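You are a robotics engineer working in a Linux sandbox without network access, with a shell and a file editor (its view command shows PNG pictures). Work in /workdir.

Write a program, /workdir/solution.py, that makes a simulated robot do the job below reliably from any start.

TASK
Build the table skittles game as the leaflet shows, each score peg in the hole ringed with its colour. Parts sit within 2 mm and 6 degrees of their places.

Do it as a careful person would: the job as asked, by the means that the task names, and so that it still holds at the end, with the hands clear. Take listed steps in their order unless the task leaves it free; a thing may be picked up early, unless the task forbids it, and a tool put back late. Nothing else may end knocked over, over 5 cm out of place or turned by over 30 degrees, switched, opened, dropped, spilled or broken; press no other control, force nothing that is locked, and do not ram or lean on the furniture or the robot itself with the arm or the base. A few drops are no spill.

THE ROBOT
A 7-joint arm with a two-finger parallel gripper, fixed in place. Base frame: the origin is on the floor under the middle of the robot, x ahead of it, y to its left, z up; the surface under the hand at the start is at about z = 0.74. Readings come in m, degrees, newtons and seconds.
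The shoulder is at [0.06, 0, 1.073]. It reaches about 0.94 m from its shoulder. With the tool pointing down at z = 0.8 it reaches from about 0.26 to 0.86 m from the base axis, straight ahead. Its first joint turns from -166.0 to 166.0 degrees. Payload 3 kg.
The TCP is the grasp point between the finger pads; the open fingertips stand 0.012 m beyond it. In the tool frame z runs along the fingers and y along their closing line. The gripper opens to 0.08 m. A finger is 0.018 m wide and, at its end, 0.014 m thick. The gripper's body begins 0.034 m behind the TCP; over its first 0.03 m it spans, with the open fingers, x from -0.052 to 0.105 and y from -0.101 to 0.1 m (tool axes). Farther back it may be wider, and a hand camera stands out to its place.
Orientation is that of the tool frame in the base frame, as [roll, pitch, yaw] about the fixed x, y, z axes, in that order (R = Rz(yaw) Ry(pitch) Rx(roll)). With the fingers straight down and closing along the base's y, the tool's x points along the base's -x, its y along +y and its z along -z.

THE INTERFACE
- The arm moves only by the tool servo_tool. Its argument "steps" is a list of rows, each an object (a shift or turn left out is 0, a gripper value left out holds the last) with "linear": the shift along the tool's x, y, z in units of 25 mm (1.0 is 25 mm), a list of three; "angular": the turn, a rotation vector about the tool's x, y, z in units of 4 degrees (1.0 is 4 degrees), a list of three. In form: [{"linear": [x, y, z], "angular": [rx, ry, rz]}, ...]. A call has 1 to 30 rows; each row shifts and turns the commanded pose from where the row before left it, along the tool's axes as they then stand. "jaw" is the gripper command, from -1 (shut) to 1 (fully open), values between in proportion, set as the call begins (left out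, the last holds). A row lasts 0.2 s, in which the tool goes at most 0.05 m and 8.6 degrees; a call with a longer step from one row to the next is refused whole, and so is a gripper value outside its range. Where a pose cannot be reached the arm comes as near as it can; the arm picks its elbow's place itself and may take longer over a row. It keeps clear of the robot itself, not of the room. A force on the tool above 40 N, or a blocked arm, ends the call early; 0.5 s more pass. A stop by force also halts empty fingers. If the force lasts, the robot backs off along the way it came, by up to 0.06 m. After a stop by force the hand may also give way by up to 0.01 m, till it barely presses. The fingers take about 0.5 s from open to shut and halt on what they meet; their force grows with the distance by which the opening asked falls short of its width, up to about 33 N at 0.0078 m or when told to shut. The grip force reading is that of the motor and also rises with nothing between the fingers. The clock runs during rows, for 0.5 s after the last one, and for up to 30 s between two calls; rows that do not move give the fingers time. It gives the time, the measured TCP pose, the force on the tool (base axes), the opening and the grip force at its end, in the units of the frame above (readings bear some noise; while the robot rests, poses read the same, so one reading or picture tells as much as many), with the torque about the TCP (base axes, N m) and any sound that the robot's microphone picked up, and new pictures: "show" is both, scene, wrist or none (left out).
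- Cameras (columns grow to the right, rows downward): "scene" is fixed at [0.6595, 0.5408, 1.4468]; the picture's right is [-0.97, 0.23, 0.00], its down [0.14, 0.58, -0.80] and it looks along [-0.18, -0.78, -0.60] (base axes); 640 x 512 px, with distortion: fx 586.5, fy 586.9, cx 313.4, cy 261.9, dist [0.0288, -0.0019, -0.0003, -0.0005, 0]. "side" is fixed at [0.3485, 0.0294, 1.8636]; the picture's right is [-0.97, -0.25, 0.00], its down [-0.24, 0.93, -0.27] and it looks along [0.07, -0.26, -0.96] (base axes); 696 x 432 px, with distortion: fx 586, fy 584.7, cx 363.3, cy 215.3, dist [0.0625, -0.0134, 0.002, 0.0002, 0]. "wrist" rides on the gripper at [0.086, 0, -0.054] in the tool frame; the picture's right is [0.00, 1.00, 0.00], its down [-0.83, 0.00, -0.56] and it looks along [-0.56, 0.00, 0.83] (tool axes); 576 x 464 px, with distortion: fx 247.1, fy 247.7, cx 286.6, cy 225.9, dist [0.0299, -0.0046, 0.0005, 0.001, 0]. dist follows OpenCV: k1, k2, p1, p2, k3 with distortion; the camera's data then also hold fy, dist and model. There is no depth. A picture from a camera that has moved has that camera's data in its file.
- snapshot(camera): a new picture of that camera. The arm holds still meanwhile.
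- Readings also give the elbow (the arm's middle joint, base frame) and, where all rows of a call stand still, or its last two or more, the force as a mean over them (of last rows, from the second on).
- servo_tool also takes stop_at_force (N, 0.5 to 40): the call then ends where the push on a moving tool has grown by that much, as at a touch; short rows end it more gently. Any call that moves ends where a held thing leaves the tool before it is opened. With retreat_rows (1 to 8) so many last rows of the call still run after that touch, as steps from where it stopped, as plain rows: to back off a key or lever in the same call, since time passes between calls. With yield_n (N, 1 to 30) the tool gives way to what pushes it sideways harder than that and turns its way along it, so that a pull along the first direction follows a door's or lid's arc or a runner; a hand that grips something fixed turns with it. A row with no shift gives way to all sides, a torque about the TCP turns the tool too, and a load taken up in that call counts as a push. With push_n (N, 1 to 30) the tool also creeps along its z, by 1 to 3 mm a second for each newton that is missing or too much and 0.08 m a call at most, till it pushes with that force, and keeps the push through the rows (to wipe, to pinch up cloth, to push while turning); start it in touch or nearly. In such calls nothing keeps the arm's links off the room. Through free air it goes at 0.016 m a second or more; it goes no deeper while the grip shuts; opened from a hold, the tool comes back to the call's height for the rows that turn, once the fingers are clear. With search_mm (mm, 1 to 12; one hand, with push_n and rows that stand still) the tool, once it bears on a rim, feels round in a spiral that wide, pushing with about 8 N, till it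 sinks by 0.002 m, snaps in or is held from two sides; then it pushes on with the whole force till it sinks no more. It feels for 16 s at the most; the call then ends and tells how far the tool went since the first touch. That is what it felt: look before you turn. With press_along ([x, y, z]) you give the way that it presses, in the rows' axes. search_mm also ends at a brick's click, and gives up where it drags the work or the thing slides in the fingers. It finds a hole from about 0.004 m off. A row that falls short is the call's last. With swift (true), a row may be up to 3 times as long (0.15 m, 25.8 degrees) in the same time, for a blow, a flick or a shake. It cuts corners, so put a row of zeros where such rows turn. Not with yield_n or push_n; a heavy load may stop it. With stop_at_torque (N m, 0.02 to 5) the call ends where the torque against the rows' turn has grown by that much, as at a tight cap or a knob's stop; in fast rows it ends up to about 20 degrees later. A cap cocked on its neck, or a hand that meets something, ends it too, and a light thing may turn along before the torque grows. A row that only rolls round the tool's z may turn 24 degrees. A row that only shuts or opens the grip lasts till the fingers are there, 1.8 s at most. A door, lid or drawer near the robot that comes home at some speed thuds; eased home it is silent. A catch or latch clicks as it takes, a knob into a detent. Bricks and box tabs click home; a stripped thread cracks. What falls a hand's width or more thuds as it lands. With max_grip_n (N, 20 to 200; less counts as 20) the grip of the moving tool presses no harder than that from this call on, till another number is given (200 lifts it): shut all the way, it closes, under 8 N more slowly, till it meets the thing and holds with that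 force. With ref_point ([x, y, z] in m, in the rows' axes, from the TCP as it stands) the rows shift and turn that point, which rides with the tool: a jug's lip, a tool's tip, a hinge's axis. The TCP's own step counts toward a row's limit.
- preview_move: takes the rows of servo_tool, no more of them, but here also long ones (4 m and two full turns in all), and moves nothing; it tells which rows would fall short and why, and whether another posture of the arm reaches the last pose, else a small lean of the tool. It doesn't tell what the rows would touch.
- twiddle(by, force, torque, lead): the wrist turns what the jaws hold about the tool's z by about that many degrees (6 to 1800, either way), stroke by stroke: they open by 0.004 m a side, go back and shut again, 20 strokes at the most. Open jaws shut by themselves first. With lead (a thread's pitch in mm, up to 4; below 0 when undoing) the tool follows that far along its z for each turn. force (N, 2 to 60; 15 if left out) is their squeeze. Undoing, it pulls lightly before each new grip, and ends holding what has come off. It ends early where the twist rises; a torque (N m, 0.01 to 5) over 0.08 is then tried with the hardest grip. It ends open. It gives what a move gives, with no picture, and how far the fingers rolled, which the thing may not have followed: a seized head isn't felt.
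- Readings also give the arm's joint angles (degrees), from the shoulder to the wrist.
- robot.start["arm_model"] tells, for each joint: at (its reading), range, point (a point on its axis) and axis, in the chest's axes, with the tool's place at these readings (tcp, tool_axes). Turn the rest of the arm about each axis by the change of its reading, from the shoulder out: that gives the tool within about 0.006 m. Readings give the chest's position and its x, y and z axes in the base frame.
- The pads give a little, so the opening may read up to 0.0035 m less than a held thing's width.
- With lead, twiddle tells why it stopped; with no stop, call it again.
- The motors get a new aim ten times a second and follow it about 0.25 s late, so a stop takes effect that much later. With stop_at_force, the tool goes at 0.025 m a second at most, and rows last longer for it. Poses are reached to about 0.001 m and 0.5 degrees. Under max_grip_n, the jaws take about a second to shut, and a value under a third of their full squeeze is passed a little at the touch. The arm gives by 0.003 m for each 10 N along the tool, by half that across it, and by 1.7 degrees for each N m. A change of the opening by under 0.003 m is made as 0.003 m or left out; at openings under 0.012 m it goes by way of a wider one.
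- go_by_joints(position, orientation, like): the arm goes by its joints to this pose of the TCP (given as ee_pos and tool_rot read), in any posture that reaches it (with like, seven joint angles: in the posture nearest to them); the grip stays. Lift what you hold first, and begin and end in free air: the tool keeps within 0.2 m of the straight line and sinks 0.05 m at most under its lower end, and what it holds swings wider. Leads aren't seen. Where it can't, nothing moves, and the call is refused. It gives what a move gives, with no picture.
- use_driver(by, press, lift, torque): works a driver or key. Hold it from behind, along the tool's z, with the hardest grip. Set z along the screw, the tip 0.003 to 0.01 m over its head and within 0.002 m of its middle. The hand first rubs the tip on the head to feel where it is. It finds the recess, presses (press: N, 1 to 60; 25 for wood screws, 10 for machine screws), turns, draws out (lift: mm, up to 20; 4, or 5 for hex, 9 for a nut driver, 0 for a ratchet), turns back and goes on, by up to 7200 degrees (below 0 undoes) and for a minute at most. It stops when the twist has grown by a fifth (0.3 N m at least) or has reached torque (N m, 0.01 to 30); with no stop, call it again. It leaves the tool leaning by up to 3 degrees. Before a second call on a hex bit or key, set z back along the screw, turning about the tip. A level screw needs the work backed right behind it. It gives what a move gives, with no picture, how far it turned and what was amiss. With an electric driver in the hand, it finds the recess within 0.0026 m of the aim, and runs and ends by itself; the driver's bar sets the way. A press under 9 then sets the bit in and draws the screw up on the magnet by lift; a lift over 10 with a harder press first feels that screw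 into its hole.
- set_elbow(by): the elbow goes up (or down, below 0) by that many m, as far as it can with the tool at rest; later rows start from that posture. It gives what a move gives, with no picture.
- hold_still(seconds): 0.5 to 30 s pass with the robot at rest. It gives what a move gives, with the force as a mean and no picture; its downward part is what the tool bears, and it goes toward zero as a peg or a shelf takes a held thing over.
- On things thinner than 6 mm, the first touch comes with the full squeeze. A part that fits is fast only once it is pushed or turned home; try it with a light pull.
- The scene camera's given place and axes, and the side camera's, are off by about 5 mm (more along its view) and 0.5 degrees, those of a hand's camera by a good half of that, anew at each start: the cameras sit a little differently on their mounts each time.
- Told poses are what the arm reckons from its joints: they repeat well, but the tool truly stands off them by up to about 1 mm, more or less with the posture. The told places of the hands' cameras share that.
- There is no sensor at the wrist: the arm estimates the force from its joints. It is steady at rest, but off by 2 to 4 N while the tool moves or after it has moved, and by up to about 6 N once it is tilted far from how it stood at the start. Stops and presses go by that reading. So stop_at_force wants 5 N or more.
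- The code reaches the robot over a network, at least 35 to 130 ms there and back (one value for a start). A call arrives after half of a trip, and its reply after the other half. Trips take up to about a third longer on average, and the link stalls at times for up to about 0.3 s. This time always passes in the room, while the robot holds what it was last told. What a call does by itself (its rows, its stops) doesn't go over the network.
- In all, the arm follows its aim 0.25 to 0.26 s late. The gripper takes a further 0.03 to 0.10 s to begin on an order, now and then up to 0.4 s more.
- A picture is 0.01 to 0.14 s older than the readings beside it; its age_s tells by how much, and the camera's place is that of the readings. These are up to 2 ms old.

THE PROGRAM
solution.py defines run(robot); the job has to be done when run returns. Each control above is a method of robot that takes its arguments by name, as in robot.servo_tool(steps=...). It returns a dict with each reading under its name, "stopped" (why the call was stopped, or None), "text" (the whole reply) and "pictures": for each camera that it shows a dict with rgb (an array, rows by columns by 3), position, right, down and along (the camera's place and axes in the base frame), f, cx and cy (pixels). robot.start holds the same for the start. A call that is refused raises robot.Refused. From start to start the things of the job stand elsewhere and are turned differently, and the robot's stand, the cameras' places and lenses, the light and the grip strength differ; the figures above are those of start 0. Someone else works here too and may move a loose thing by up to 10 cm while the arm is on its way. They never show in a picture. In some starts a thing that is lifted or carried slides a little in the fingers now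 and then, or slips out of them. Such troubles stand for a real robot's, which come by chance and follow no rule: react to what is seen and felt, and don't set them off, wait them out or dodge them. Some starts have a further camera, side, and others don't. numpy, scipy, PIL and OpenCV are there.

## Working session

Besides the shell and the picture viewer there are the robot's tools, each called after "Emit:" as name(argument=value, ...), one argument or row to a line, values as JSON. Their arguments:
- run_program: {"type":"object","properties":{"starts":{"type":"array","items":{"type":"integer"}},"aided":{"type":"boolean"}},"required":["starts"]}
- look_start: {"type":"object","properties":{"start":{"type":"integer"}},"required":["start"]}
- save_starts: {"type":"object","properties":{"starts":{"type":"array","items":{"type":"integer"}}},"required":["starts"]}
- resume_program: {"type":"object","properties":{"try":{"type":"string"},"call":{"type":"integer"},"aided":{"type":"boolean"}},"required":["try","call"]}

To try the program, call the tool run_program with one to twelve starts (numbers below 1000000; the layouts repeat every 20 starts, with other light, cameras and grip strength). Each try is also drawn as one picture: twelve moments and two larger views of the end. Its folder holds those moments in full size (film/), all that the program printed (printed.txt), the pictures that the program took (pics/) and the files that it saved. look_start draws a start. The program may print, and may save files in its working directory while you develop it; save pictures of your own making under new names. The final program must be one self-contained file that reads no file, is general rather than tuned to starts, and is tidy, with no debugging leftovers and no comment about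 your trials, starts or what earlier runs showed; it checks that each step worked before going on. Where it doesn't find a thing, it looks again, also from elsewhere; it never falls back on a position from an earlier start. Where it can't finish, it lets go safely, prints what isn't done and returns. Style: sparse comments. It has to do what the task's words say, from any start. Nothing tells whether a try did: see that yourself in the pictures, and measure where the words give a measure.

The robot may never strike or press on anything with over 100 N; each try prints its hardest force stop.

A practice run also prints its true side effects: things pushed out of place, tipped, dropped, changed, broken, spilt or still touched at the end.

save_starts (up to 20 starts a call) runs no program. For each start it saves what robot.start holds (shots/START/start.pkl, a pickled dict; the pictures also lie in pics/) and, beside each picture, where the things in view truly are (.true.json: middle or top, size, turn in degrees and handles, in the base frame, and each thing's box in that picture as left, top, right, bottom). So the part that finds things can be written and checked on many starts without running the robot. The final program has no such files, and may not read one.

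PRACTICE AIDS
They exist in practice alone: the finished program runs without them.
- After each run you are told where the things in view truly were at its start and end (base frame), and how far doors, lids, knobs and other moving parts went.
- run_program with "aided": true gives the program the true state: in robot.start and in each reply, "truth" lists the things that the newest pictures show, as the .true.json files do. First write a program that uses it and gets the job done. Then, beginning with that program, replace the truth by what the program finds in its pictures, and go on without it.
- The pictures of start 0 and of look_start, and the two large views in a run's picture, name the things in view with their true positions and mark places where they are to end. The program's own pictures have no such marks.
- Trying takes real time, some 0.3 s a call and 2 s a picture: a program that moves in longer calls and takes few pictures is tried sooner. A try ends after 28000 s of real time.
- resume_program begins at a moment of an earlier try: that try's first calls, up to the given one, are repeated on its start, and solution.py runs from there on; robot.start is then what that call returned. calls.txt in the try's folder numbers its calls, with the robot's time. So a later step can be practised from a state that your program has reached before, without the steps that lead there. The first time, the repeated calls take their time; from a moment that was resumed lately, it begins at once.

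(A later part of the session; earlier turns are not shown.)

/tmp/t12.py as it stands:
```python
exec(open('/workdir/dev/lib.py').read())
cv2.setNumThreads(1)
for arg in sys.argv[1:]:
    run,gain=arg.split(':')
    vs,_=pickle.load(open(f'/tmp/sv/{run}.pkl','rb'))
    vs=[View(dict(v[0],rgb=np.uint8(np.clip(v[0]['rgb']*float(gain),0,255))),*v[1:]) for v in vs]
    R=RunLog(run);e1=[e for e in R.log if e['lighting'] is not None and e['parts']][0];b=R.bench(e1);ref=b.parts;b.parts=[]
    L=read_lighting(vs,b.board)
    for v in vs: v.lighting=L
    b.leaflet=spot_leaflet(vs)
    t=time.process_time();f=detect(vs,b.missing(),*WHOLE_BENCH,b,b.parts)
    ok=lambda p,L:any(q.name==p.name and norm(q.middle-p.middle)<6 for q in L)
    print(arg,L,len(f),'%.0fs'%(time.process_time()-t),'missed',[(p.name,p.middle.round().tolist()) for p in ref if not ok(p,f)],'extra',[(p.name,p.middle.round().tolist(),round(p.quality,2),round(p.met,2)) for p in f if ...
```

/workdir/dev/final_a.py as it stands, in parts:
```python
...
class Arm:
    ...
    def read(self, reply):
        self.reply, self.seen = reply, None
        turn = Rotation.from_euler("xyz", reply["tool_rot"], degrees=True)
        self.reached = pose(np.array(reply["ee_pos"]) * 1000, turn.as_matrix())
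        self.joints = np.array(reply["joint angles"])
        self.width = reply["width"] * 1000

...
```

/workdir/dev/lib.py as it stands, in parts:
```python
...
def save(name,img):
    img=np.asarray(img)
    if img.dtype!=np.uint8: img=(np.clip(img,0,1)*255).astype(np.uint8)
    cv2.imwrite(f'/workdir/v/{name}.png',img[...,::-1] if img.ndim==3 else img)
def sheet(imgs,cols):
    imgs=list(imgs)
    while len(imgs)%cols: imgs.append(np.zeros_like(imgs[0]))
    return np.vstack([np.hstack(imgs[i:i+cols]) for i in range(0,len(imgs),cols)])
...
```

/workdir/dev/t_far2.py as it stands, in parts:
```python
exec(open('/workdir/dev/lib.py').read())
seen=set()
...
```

Emit:
save_starts(
  starts=[74,54,1014,1034,1054,1074,1094,1114,1134,1154,1174,1194,1214,1234,1254,1274,1294,1314,1334,1354],
)

```text
shots/74: start.pkl, pics/000_scene.true.json, pics/000_wrist.true.json, pics/000_side.true.json
shots/54: start.pkl, pics/000_scene.true.json, pics/000_wrist.true.json, pics/000_side.true.json
shots/1014: start.pkl, pics/000_scene.true.json, pics/000_wrist.true.json, pics/000_side.true.json
shots/1034: start.pkl, pics/000_scene.true.json, pics/000_wrist.true.json, pics/000_side.true.json
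shots/1054: start.pkl, pics/000_scene.true.json, pics/000_wrist.true.json, pics/000_side.true.json
shots/1074: start.pkl, pics/000_scene.true.json, pics/000_wrist.true.json, pics/000_side.true.json
shots/1094: start.pkl, pics/000_scene.true.json, pics/000_wrist.true.json, pics/000_side.true.json
shots/1114: start.pkl, pics/000_scene.true.json, pics/000_wrist.true.json, pics/000_side.true.json
shots/1134: start.pkl, pics/000_scene.true.json, pics/000_wrist.true.json, pics/000_side.true.json
shots/1154: start.pkl, pics/000_scene.true.json, pics/000_wrist.true.json, pics/000_side.true.json
shots/1174: start.pkl, pics/000_scene.true.json, pics/000_wrist.true.json, pics/000_side.true.json
shots/1194: start.pkl, pics/000_scene.true.json, pics/000_wrist.true.json, pics/000_side.true.json
shots/1214: start.pkl, pics/000_scene.true.json, pics/000_wrist.true.json, pics/000_side.true.json
shots/1234: start.pkl, pics/000_scene.true.json, pics/000_wrist.true.json, pics/000_side.true.json
shots/1254: start.pkl, pics/000_scene.true.json, pics/000_wrist.true.json, pics/000_side.true.json
shots/1274: start.pkl, pics/000_scene.true.json, pics/000_wrist.true.json, pics/000_side.true.json
shots/1294: start.pkl, pics/000_scene.true.json, pics/000_wrist.true.json, pics/000_side.true.json
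shots/1314: start.pkl, pics/000_scene.true.json, pics/000_wrist.true.json, pics/000_side.true.json
shots/1334: start.pkl, pics/000_scene.true.json, pics/000_wrist.true.json, pics/000_side.true.json
shots/1354: start.pkl, pics/000_scene.true.json, pics/000_wrist.true.json, pics/000_side.true.json
```

```bash
cd /workdir; cat > /tmp/t15.py <<'E'
exec(open('/workdir/dev/lib.py').read())
ims=[]
for n in [74,54]+list(range(1014,1355,20)):
    a=cv2.imread(f'/workdir/shots/{n}/pics/000_wrist.png')[...,::-1].copy()
    print(n,a.reshape(-1,3).mean(0).round(),np.percentile(a.max(-1),[50,90]),(a.max(-1)>247).mean().round(2))
    a=cv2.resize(a,(346,278),interpolation=cv2.INTER_AREA);cv2.putText(a,str(n),(2,20),0,.7,(255,0,0),2);ims.append(a)
save('expo',sheet(ims,5))
E
python3 /tmp/t15.py
```

```text
74 [188. 172. 152.] [221. 255.] 0.3
54 [156. 149. 138.] [157. 254.] 0.13
1014 [150. 146. 146.] [174. 220.] 0.0
1034 [145. 130. 118.] [164. 207.] 0.0
1054 [168. 151. 138.] [198. 245.] 0.08
1074 [177. 162. 150.] [198. 245.] 0.08
1094 [171. 165. 152.] [198. 230.] 0.0
1114 [140. 130. 119.] [156. 206.] 0.0
1134 [145. 137. 130.] [170. 199.] 0.0
1154 [132. 130. 126.] [159. 201.] 0.0
1174 [183. 175. 164.] [212. 241.] 0.02
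1194 [133. 128. 122.] [151. 202.] 0.0
1214 [147. 136. 125.] [161. 219.] 0.0
1234 [145. 138. 130.] [172. 223.] 0.0
1254 [144. 135. 128.] [169. 197.] 0.0
1274 [139. 131. 127.] [142. 217.] 0.0
1294 [163. 157. 155.] [186. 232.] 0.07
1314 [154. 134. 124.] [167. 236.] 0.01
1334 [178. 168. 162.] [204. 249.] 0.11
1354 [147. 136. 132.] [159. 226.] 0.0
```

View /workdir/v/expo.png

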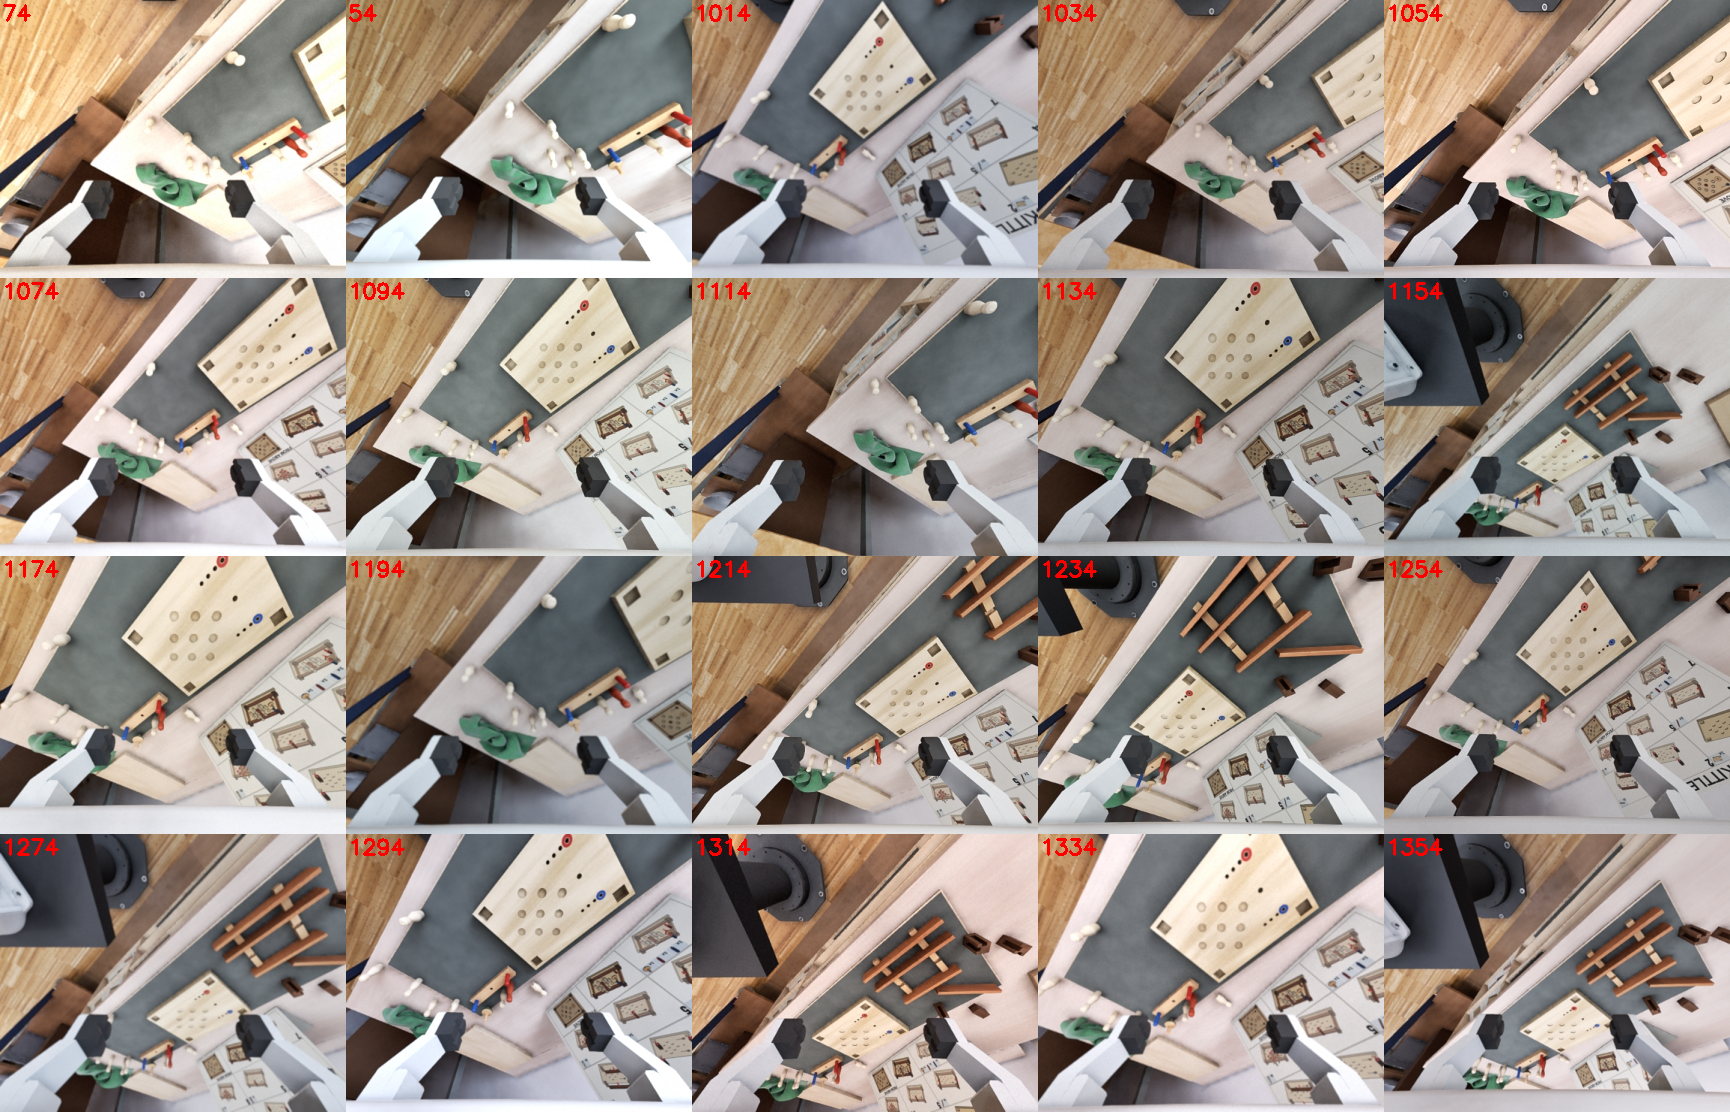

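```bash
cd /workdir; (timeout 560 python3 /tmp/t12.py 037_start74:1 037_start74:1.1 036_start62:1.4 037_start72:1.4 036_start63:1.25 & timeout 560 python3 /tmp/t12.py 036_start62:1.55 033_start45:1.25 036_start61:1.4 036_start67:1.3 033_start54:1 ; wait) 2>&1 | sed 's/np.float64//g; s/, dtype=float32//; s/array//g'
```

```text
037_start74:1 (([0.5 , 0.51, 0.49]), ([-0.01, -0.  ])) 20 27s missed [] extra [] low [('to', (0.43), (0.75))]
037_start74:1.1 (([0.55, 0.57, 0.54]), ([-0.  ,  0.01])) 20 73s missed [] extra [] low [('sk', (0.44), (0.8)), ('sk', (0.44), (0.73)), ('sk', (0.34), (0.65)), ('sk', (0.36), (0.64)), ('to', (0.38), (0.76))]
036_start62:1.55 (([0.51, 0.51, 0.47]), ([0.  , 0.02])) 20 118s missed [('long rail', [-270.0, -151.0, 26.0]), ('short rail', [-341.0, 54.0, 23.0])] extra [('long rail', [-339.0, 28.0, 23.0], (0.39), (0.82)), ('short rail', [-279.0, -150.0, 23.0], (0.41), (0.89))] low [('lo', (0.39), (0.82)), ('sh', (0.45), (0.9)), ('sh', (0.41), (0.89)), ('po', (0.27), (0.45)), ('sk', (0.43), (0.95)), ('sk', (0.43), (0.92)), ('sk', (0.39), (0.89)), ('sk', (0.38), (0.79)), ('sk', (0.37), (0.74)), ('sk', (0.38), (0.77)), ('sk', (0.3), (0.58)), ('to', (0.31), (0.83))]
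033_start45:1.25 (([0.52, 0.56, 0.57]), ([ 0.01, -0.01])) 20 60s missed [] extra [] low [('sk', (0.41), (0.75)), ('sk', (0.44), (0.68)), ('sk', (0.43), (0.74)), ('to', (0.33), (0.76))]
036_start62:1.4 (([0.46, 0.45, 0.42]), ([-0.  ,  0.05])) 20 95s missed [('long rail', [-270.0, -151.0, 26.0]), ('short rail', [-341.0, 54.0, 23.0])] extra [('long rail', [-339.0, 29.0, 23.0], (0.47), (0.82)), ('short rail', [-295.0, -150.0, 25.0], (0.57), (0.86))] low [('po', (0.26), (0.43)), ('sk', (0.42), (0.92)), ('sk', (0.41), (0.82)), ('sk', (0.35), (0.58)), ('to', (0.37), (0.8))]
036_start61:1.4 (([0.5 , 0.51, 0.49]), ([0.  , 0.04])) 20 97s missed [('long rail', [-270.0, -151.0, 28.0]), ('short rail', [-429.0, 35.0, 19.0])] extra [('long rail', [-422.0, 39.0, 19.0], (0.43), (0.7)), ('short rail', [-272.0, -147.0, 9.0], (0.44), (0.84))] low [('lo', (0.43), (0.7)), ('sh', (0.44), (0.84)), ('sk', (0.45), (0.75)), ('sk', (0.45), (0.95)), ('sk', (0.36), (0.75)), ('sk', (0.37), (0.86)), ('sk', (0.35), (0.75)), ('to', (0.33), (0.8))]
037_start72:1.4 (([0.5 , 0.52, 0.49]), ([0.01, 0.  ])) 19 111s missed [('long rail', [-270.0, -150.0, 25.0]), ('short rail', [-399.0, 16.0, 23.0]), ('post', [-279.0, 13.0, 33.0]), ('skittle', [433.0, -60.0, 31.0])] extra [('long rail', [-373.0, 15.0, 23.0], (0.34), (0.73)), ('short rail', [-282.0, -150.0, 24.0], (0.45), (0.91)), ('skittle', [-320.0, -60.0, 17.0], (0.24), (0.55))] low [('lo', (0.34), (0.73)), ('sk', (0.45), (0.96)), ('sk', (0.4), (0.94)), ('sk', (0.37), (0.94)), ('sk', (0.37), (0.95)), ('sk', (0.36), (0.97)), ('sk', (0.37), (0.93)), ('sk', (0.33), (0.94)), ('sk', (0.24), (0.55)), ('to', (0.34), (0.75))]
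036_start67:1.3 (([0.5, 0.5, 0.5]), ([-0.01,  0.03])) 20 60s missed [] extra [] low [('sk', (0.45), (0.82)), ('to', (0.33), (0.76))]
036_start63:1.25 (([0.48, 0.49, 0.47]), ([0.01, 0.01])) 20 68s missed [('long rail', [-314.0, -179.0, 23.0]), ('short rail', [-269.0, -66.0, 26.0])] extra [('long rail', [-294.0, -66.0, 27.0], (0.37), (0.69)), ('short rail', [-288.0, -176.0, 23.0], (0.36), (0.89))] low [('lo', (0.37), (0.69)), ('sh', (0.36), (0.89)), ('sk', (0.44), (0.8))]
033_start54:1 (([0.38, 0.41, 0.42]), ([0.01, 0.01])) 20 42s missed [] extra [] low [('sk', (0.37), (0.83))]
```

```bash
cd /workdir; ls; ls dev dev/src; wc -l dev/src/*; cat dev/src/c_view.py
```

```text
__pycache__
dev
pics
runs
shots
solution.py
start0
surv
v
dev:
cal0.pkl
col.pkl
ed.py
exp0.py
final.py
final_a.py
groove_cases.pkl
groove_views.pkl
head0.py
held.pkl
lib.py
m1.py
m2.py
m3.py
m4.py
mk.sh
resume.txt
show.py
src
src_old
src_old10
src_old2
src_old3
src_old4
src_old5
src_old6
src_old7
src_old8
src_old9
t_a.py
t_b.py
t_board.py
t_calls.py
t_case.py
t_col.py
t_col2.py
t_col3.py
t_col4.py
t_col5.py
t_det.py
t_det2.py
t_far.py
t_far2.py
t_fix.py
t_fix2.py
t_groove.py
t_groove2.py
t_held.py
t_hold.py
t_ik.py
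t_lens.py
t_like.py
t_like2.py
t_log.py
t_look.py
t_pic.py
t_plan.py
t_prof.py
t_prof2.py
t_raw.py
t_rec.py
t_ring.py
t_sheet.py
t_sheet2.py
t_slide.py
t_stuck.py
t_track.py
t_why.py
tri.py
x_common.py
x_drag.py
x_p1.py
x_p2.py
x_p3.py
x_restore.py
x_resume.py
x_shove.py
x_survey.py
x_track.py

dev/src:
a_geom.py
a_zdev.py
b_shapes.py
c_view.py
d_parts.py
e_arm.py
f_plan.py
g_job.py
z_run.py
   124 dev/src/a_geom.py
    13 dev/src/a_zdev.py
   247 dev/src/b_shapes.py
   311 dev/src/c_view.py
   298 dev/src/d_parts.py
   218 dev/src/e_arm.py
   413 dev/src/f_plan.py
   515 dev/src/g_job.py
    17 dev/src/z_run.py
  2156 total

# ---------------------------------------------------------------- pictures

# Light, hue and warmth of each material as against the mat, from shade to full light.
COLOURS = {
    "mat": [(-1.5, 0.01, 0.02), (0.3, 0, -0.01)],
    "table": [(-0.3, 0.1, 0.33), (0.3, 0.08, 0.22), (0.55, 0.062, 0.14), (1, 0.052, 0.11)],
    "paper": [(0.3, 0.01, 0.07), (1, 0.01, 0.06)],
    "board": [(-0.4, -0.04, 0.46), (0.45, -0.03, 0.3), (0.65, -0.015, 0.22), (1, -0.01, 0.19)],
    "beech": [(-0.5, 0.01, 0.66), (0.4, -0.01, 0.46), (0.8, -0.01, 0.32)],
    "post": [(-2.4, 0.3, 0.84), (-1.1, 0.17, 0.77), (-0.1, 0.15, 0.53), (0.15, 0.15, 0.48)],
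    "rail": [(-0.95, 0.2, 0.97), (-0.45, 0.16, 0.92), (0.2, 0.1, 0.71), (0.65, 0.06, 0.56)],
    "ivory": [(-0.7, 0.025, 0.48), (-0.4, 0.015, 0.39), (0.3, 0.01, 0.31), (0.6, 0.01, 0.2), (1, 0.015, 0.15)],
    "king": [(-1.7, 0.8, 1.52), (-0.8, 0.62, 1.45), (-0.2, 0.56, 1.17), (0.25, 0.46, 0.88)],
    "red": [(-2.1, 1, 1.15), (-1.6, 1.3, 1.5), (-1.2, 1.32, 1.75), (-0.7, 1.24, 1.59), (0.2, 0.72, 0.78)],
    "blue": [(-2.1, 0.5, -0.65), (-1.6, 0.43, -1), (-1.1, 0.2, -1.15), (-0.35, 0.17, -1.12), (0.25, 0.11, -0.82)],
    "green": [(-1.2, -0.74, -0.23), (0.3, -0.45, -0.11)],
}
ALIKE = {("ivory", "board"): 0.1, ("ivory", "paper"): 0.3, ("beech", "board"): 0.5, ("paper", "mat"): 0}
TINTS = sorted({kind.tint for kind in KINDS.values()})
GAMMA = 2.2


def told_camera(picture):
    axes = np.c_[picture["right"], picture["down"], picture["along"]]
    return pose(np.array(picture["position"]) * 1000, Rotation.from_matrix(axes).as_matrix())


def sample(image, uv, border=cv2.BORDER_REPLICATE, how=cv2.INTER_LINEAR):
    """The image's values at a 2-d array of pixel places."""
    uv = np.clip(uv, -3000, 3000).astype(np.float32)
    return cv2.remap(image, uv, None, how, borderMode=border)


class View:
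    """A picture and where it was taken from."""

    def __init__(self, picture, camera, tool=None, width=0.0, lighting=None):
        self.lighting, self.colours, self.inverse = lighting, None, inv(camera)
        self.picture, self.camera, self.tool, self.width = picture, camera, tool, width
        self.rgb = np.asarray(picture["rgb"], np.float32) / 255
        self.free = np.zeros(self.rgb.shape[:2], np.uint8)
        self.free[3:-3, 3:-3] = 1
        if tool is not None:
            boxes = hand_boxes(width)[:7]
            boxes[6, 0, 2] = -50
            for low, high in boxes:
                self.paint(self.free, apply(tool, corners(low - 0.7, high + 0.7)), 0)

    @property
    def eye(self):
        return self.camera[:3, 3]

    def corrected(self, frame, mount):
        """The same picture after corrections to the bench frame and the camera's mount."""
        return View(self.picture, inv(frame) @ self.camera @ mount, inv(frame) @ self.tool, self.width, self.lighting)

    def lens(self, q):
        """Pixel places of points given in the camera's frame."""
        p = self.picture
        k1, k2, p1, p2, k3 = map(float, p.get("dist", np.zeros(5)))
        depth = np.maximum(q[..., 2], 1)
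        x, y = q[..., 0] / depth, q[..., 1] / depth
        r = np.minimum(x * x + y * y, 3)
        gain = 1 + r * (k1 + r * (k2 + r * k3))
        xy = np.clip(x * y, -3, 3)
        u = x * gain + 2 * p1 * xy + p2 * (r + 2 * np.minimum(x * x, 3))
        v = y * gain + 2 * p2 * xy + p1 * (r + 2 * np.minimum(y * y, 3))
        return np.stack([u * p["f"] + p["cx"], v * p.get("fy", p["f"]) + p["cy"]], -1)

    def pixels(self, points):
        camera = self.camera.astype(points.dtype) if points.dtype == np.float32 else self.camera
        return self.lens((points - camera[:3, 3]) @ camera[:3, :3])

    def paint(self, image, points, value):
        """Fills the convex hull of the points' images."""
        uv = np.clip(self.pixels(points), -3000, 3000)
        hull = cv2.convexHull(np.round(uv * 8).astype(np.int32))
        cv2.fillConvexPoly(image, hull, value, shift=3)

    def at(self, image, uv):
        flat = np.reshape(uv, (-1, 1, 2))
        if not len(flat):
            return np.zeros(uv.shape[:-1] + image.shape[2:], image.dtype)
        how = cv2.INTER_NEAREST if image.dtype == np.uint8 else cv2.INTER_LINEAR
        values = sample(image, uv if uv.ndim == 3 else flat, cv2.BORDER_CONSTANT, how)
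        return values.reshape(uv.shape[:-1] + image.shape[2:])

    def mat_colour(self):
        """The mat's colour in this picture, or None where too little of it shows."""
        x, y = np.meshgrid(np.arange(MAT[0][0] + 9, MAT[1][0], 9), np.arange(MAT[0][1] + 9, MAT[1][1], 9))
        points = np.stack([x, y, np.full_like(x, MAT_TOP)], -1).astype(float)
        uv = self.pixels(points)
        rgb = self.at(self.rgb, uv)[(self.at(self.free, uv) > 0) & ((abs(x) > 135) | (y < -110))]
        rgb = rgb[rgb[:, 0] < rgb[:, 1] * 1.1]
        return np.median(rgb, 0) if len(rgb) > 60 else None

    def tones(self, grey):
        """Light, hue and warmth of each pixel as against the mat's usual colour."""
        mat = self.mat_colour()
        if mat is not None:
            grey = grey * np.clip(mat[1] / grey[1], 0.7, 1.4)
        r, g, b = cv2.split(np.log((cv2.GaussianBlur(self.rgb, (0, 0), 0.8) + 0.03) / np.float32(grey + 0.03)))
        return (r + g + b) / 3, r - 2 * g + b, r - b

    def likeness(self, tint):
        """For each pixel, how surely it shows this material (0 to 255)."""
        if self.colours is None:
            grey, cast = self.lighting
            light, hue, warmth = self.tones(grey)
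            hue, warmth = (v - float(c) * ramp(light, -0.4, 0.4) for v, c in zip((hue, warmth), cast))
            step = np.clip((light + 3) * 50, 0, 255).astype(np.uint8)
            level = np.arange(256) / 50 - 3
            blown = ramp(np.maximum(self.rgb[..., 0], self.rgb[..., 2]), 0.95, 1) * 0.06
            match = {}
            for name, knots in COLOURS.items():
                lights, hues, warmths = np.array(knots).T
                h, w = np.interp(level, lights, hues), np.interp(level, lights, warmths)
                beyond = (level - np.clip(level, lights[0], lights[-1])) / 0.15
                loose = 0.018 + 0.1 * abs(h) + 0.02 * abs(w) + 0.03 * np.maximum(-level - 0.5, 0)
                h, w, beyond, loose, wide = (cv2.LUT(step, np.float32(v)) for v in
                                             (h, w, beyond, loose, 0.05 + 0.08 * abs(w)))
                miss = ((hue - h) / (loose + blown)) ** 2 + ((warmth - w) / (wide + blown * 2)) ** 2
                match[name] = cv2.pow(1 + (miss + beyond ** 2) / 8, -5)
            self.colours = {}
            for name in [*TINTS, "paper", "green"]:
                rivals = [m * ALIKE.get((name, n), 1) for n, m in match.items() if n != name]
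                share = match[name] / (match[name] + np.max(rivals, 0) + 0.003)
                self.colours[name] = (share * 255).astype(np.uint8)
            # Ivory is hard to tell from the board by its colour, but it is paler than what lies around.
            raised = ramp(cv2.morphologyEx(light, cv2.MORPH_TOPHAT, np.ones((35, 35), np.uint8)), 0.05, 0.3)
            self.colours["pale"] = np.uint8(raised * cv2.add(self.colours["ivory"], self.colours["paper"]))
            # The top is beech with a green band; the holder and the rack are beech too.
            wood, limit = self.colours["beech"], np.full_like(self.free, 255)
            band = np.minimum(self.colours.pop("green"), cv2.dilate(wood, np.ones((7, 7), np.uint8)))
            for low, high in [HOLDER, *RACK]:
                self.paint(limit, corners(np.subtract(low, 1.5), np.add(high, 1.5)), 100)
            self.colours["beech"] = np.minimum(np.maximum(wood, band), limit)
        return self.colours[tint]

    def clear_of(self, place, others):
        """Where the picture is covered neither by the hand nor by things nearer than place."""
        free = self.free.copy()
        limit = norm(place - self.eye)
        for shape, T in others:
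            middle = apply(T, shape.middle)
            if norm(middle - self.eye) < limit and (middle - self.eye) @ self.camera[:3, 2] > 20:
                for hull in shape.hulls:
                    self.paint(free, apply(T, hull), 0)
        return cv2.erode(free, np.ones((3, 3), np.uint8))


def read_lighting(views, board):
    """The mat's colour, and the cast in hue and warmth that the light gives to the board."""
    grey = np.median([c for c in map(View.mat_colour, views) if c is not None], 0)
    face = apply(board, BOARD.skin[BOARD.skin[:, 2] == BOARD_TOP] * [0.9, 0.9, 1])
    tones = np.vstack([view.at(np.dstack([*view.tones(grey), view.free * (view.rgb.max(-1) < 0.97)]), view.pixels(face))
                       for view in views])
    light, hue, warmth, _ = tones[(tones[:, 0] > 0.1) & (tones[:, 3] > 0.99)].T
    lights, hues, warmths = np.array(COLOURS["board"]).T
    casts = np.c_[hue - np.interp(light, lights, hues), warmth - np.interp(light, lights, warmths)]
    return grey, np.median(np.vstack([casts, np.zeros((20, 2))]), 0)


def edge_profiles(view, uv, normal, reach, polarity):
    """How strong an edge lies at each offset along the normals."""
    offsets = np.arange(-reach - 2, reach + 2.01, 0.25)
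    along = normal[:, ::-1] * [1, -1]
    line = uv[:, None] + normal[:, None] * offsets[:, None]
    colour = sum(sample(view.rgb, line + along[:, None] * k, how=cv2.INTER_CUBIC)
                 for k in (-0.8, 0, 0.8)) / 3
    # Blur acts on the light itself, so edges keep their places only with the gamma undone.
    light = np.maximum(colour, 0.02) ** GAMMA
    slope = ndimage.gaussian_filter1d(light, 2.0, axis=1, order=1) * 4
    slope /= GAMMA * ndimage.uniform_filter1d(light, 41, axis=1) ** (1 - 1 / GAMMA)
    if polarity is None:
        strength = np.maximum(slope[..., 1], 0) * 1.7
    else:
        grey = slope.mean(-1, keepdims=True)
        strength = norm(grey + (slope - grey) * 2, axis=-1)
    return offsets, strength, line


def fit(shape, views, placed, sigma, reaches, masks=None, tint=None):
    """Fits a shape's edges to pictures.

    placed(x, view) is the shape's pose in the camera's frame; sigma is the prior spread of x.
    Returns x and, for each view, the share of edge points that found an edge and their number.
    """
    # A last unknown is by how many pixels light and shade make the shape seem swollen.
    sigma = np.r_[sigma, 0.5]
    x = np.zeros(len(sigma))
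    masks = masks or [view.free for view in views]
    for reach in reaches:
        slopes, strengths, owner = [], [], []
        for k, (view, mask) in enumerate(zip(views, masks)):
            T = placed(x[:-1], view)
            points, across, rim = shape.outline(inv(T)[:3, 3])
            uv = view.lens(apply(T, points))
            keep = view.at(mask, uv) > 0
            if not keep.any():
                continue
            points, across, rim, uv = points[keep], across[keep], rim[keep], uv[keep]
            sight = points - inv(T)[:3, 3]
            along = view.lens(apply(T, points + 0.05 * unit(np.cross(sight, across)))) - uv
            normal = unit(along[:, ::-1] * [1, -1])
            outward = view.lens(apply(T, points + 0.05 * across)) - uv
            normal *= np.sign((normal * outward).sum(1) + 1e-12)[:, None]
            moved = [view.lens(apply(placed(x[:-1] + d, view), points)) for d in np.eye(len(x) - 1) * 0.01]
            slopes.append(np.stack([((m - uv) * normal).sum(1) * 100 for m in moved] + [np.ones(len(uv))], 1))
            offsets, strength, line = edge_profiles(view, uv + normal * x[-1], normal, reach, tint)
            if tint is not None:
                like = view.at(view.likeness(tint), line) / 255
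                inner, outer = np.roll(like, 6, 1), np.roll(like, -6, 1)
                gate = (0.15 + 0.85 * inner) * (1 - 0.6 * outer)
                strength = strength * np.where(rim[:, None], gate, np.maximum(inner, outer) * 0.7 + 0.1)
            strengths.append(strength)
            owner.append(np.full(len(uv), k))
        if not slopes:
            return x[:-1], np.zeros(len(views)), np.zeros(len(views))
        J, S, owner = np.vstack(slopes), np.vstack(strengths), np.concatenate(owner)
        before, peak, after = S[:, 7:-9], S[:, 8:-8], S[:, 9:-7]
        where = offsets[8:-8] + 0.125 * np.clip(
            (before - after) / np.minimum(before - 2 * peak + after, -1e-9), -1, 1)
        worth = np.where((peak >= before) & (peak > after), peak / (peak + 0.04), 0)
        step, rows = np.zeros(len(x)), np.arange(len(J))
        for spread in reach * np.array([0.7, 0.5, 0.35, 0.25, 0.2]):
            miss = where - (J @ step)[:, None]
            vote = worth / (1 + (miss / spread) ** 2)
            best = vote.argmax(1)
            weight = vote[rows, best] * worth[rows, best] / (1 + (miss[rows, best] / spread) ** 2)
            weight = weight / (0.35 * max(reach, 1.5)) ** 2
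            step = np.linalg.solve(J.T @ (J * weight[:, None]) + np.diag(sigma ** -2),
                                   J.T @ (weight * where[rows, best]) - x / sigma ** 2)
        x = x + step
    met = (ramp(worth, 0.12, 0.35) * (abs(where - (J @ step)[:, None]) < 0.7)).max(1)
    count = np.bincount(owner, minlength=len(views))
    fit.swell = x[-1]  # DEV
    return x[:-1], np.bincount(owner, met, len(views)) / np.maximum(count, 1), count


def ground_map(view, centre, half, step, height):
    """The picture as seen from straight above, at this height."""
    ticks = np.arange(-half, half + step / 2, step)
    x, y = np.meshgrid(centre[0] + ticks, centre[1] + ticks)
    uv = view.pixels(np.stack([x, y, np.full_like(x, height)], -1))
    return sample(view.rgb, uv), view.at(view.free, uv)


def board_pattern(step, yaw):
    """Brightness and colourfulness of the board from above, turned by yaw."""
    fine = np.full((361, 361, 2), (0.3, 0), np.float32)
    fine[81:280, 56:305] = 0.85, 0
    for x, y in SOCKETS:
        fine[169 + y:192 + y, 169 + x:192 + x, 0] = 0.4
    for x, y in RINGED:
        cv2.circle(fine, (180 + x, 180 + y), 8, (0.35, 1), -1)
        for i in range(4):
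            cv2.circle(fine, (180 + x + 13 * i, 180 + y), 3, (0.1, 0), -1)
    mask = np.zeros((361, 361, 1), np.float32)
    mask[63:298, 32:329] = 1
    half = int(185 / step)
    M = cv2.getRotationMatrix2D((180, 180), -yaw, 1 / step)
    M[:, 2] += half - 180
    fine = np.dstack([cv2.GaussianBlur(fine, (0, 0), step * 0.6), mask])
    return cv2.warpAffine(fine, M, (2 * half + 1,) * 2)


def spot_board(view, centre, half, height, step):
    """The likeliest pose of the board within half of centre, and how well it matches."""
    rgb, free = ground_map(view, centre, half + 185, step, height)
    grey = rgb.mean(-1)
    grey = np.where(free > 0, grey, grey[free > 0].mean() if free.any() else 0).astype(np.float32)
    vivid = (rgb[..., 0] - rgb[..., 1:].max(-1)).clip(0) + (rgb[..., 2] - rgb[..., 0]).clip(0)
    vivid = (vivid - cv2.blur(vivid, (int(60 / step),) * 2)) * free

    def match(yaw):
        light, paint, mask = cv2.split(board_pattern(step, yaw))
        light = (light - (light * mask).sum() / mask.sum()) * mask
        mean, power, cross, rings = (cv2.matchTemplate(a, b, cv2.TM_CCORR) for a, b in (
            (grey, mask), (grey * grey, mask), (grey, light), (vivid, paint)))
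        spread = np.sqrt(np.maximum(power - mean ** 2 / mask.sum(), mask.sum() * 0.01))
        score = cross / spread / norm(light) + np.clip(rings / paint.sum(), -0.2, 0.2)
        row, column = np.unravel_index(score.argmax(), score.shape)
        return score[row, column], yaw, (np.array([column, row]) - (len(score) - 1) / 2) * step

    best = max(map(match, range(0, 360, 6)), key=lambda m: m[0])
    score, yaw, offset = max(map(match, best[1] + np.arange(-4, 5)), key=lambda m: m[0])
    return pose(np.r_[centre[:2] + offset, height - BOARD_TOP]) @ spin(Z, yaw), score


def spot_mat(views):
    """The pose of the mat, which is thought to lie near the origin."""
    for place in sorted(itertools.product(range(-100, 101, 50), repeat=2), key=norm):
        def moved(x):
            return shift(*(place + x[:2])) @ spin(Z, x[2])

        x, met, count = fit(MAT_RIM, views, lambda x, v: v.inverse @ moved(x), (20, 20, 3), (30, 20, 12, 6, 3, 2))
        if met @ count > 0.55 * count.sum():
            return moved(x)
    return np.eye(4)


def read_rings(views, board):
    """The names of the pegs that belong in the two ringed holes."""
    redness = []
    for hole in RINGED:
        ring = apply(board, [np.r_[hole, BOARD_TOP] + bearing(t) * 6 for t in range(0, 360, 20)])
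        red, _, blue = np.vstack([view.at(view.rgb, view.pixels(ring)) for view in views]).T
        redness.append((red - blue).mean())
    return ["blue peg", "red peg"] if redness[0] < redness[1] else ["red peg", "blue peg"]
```

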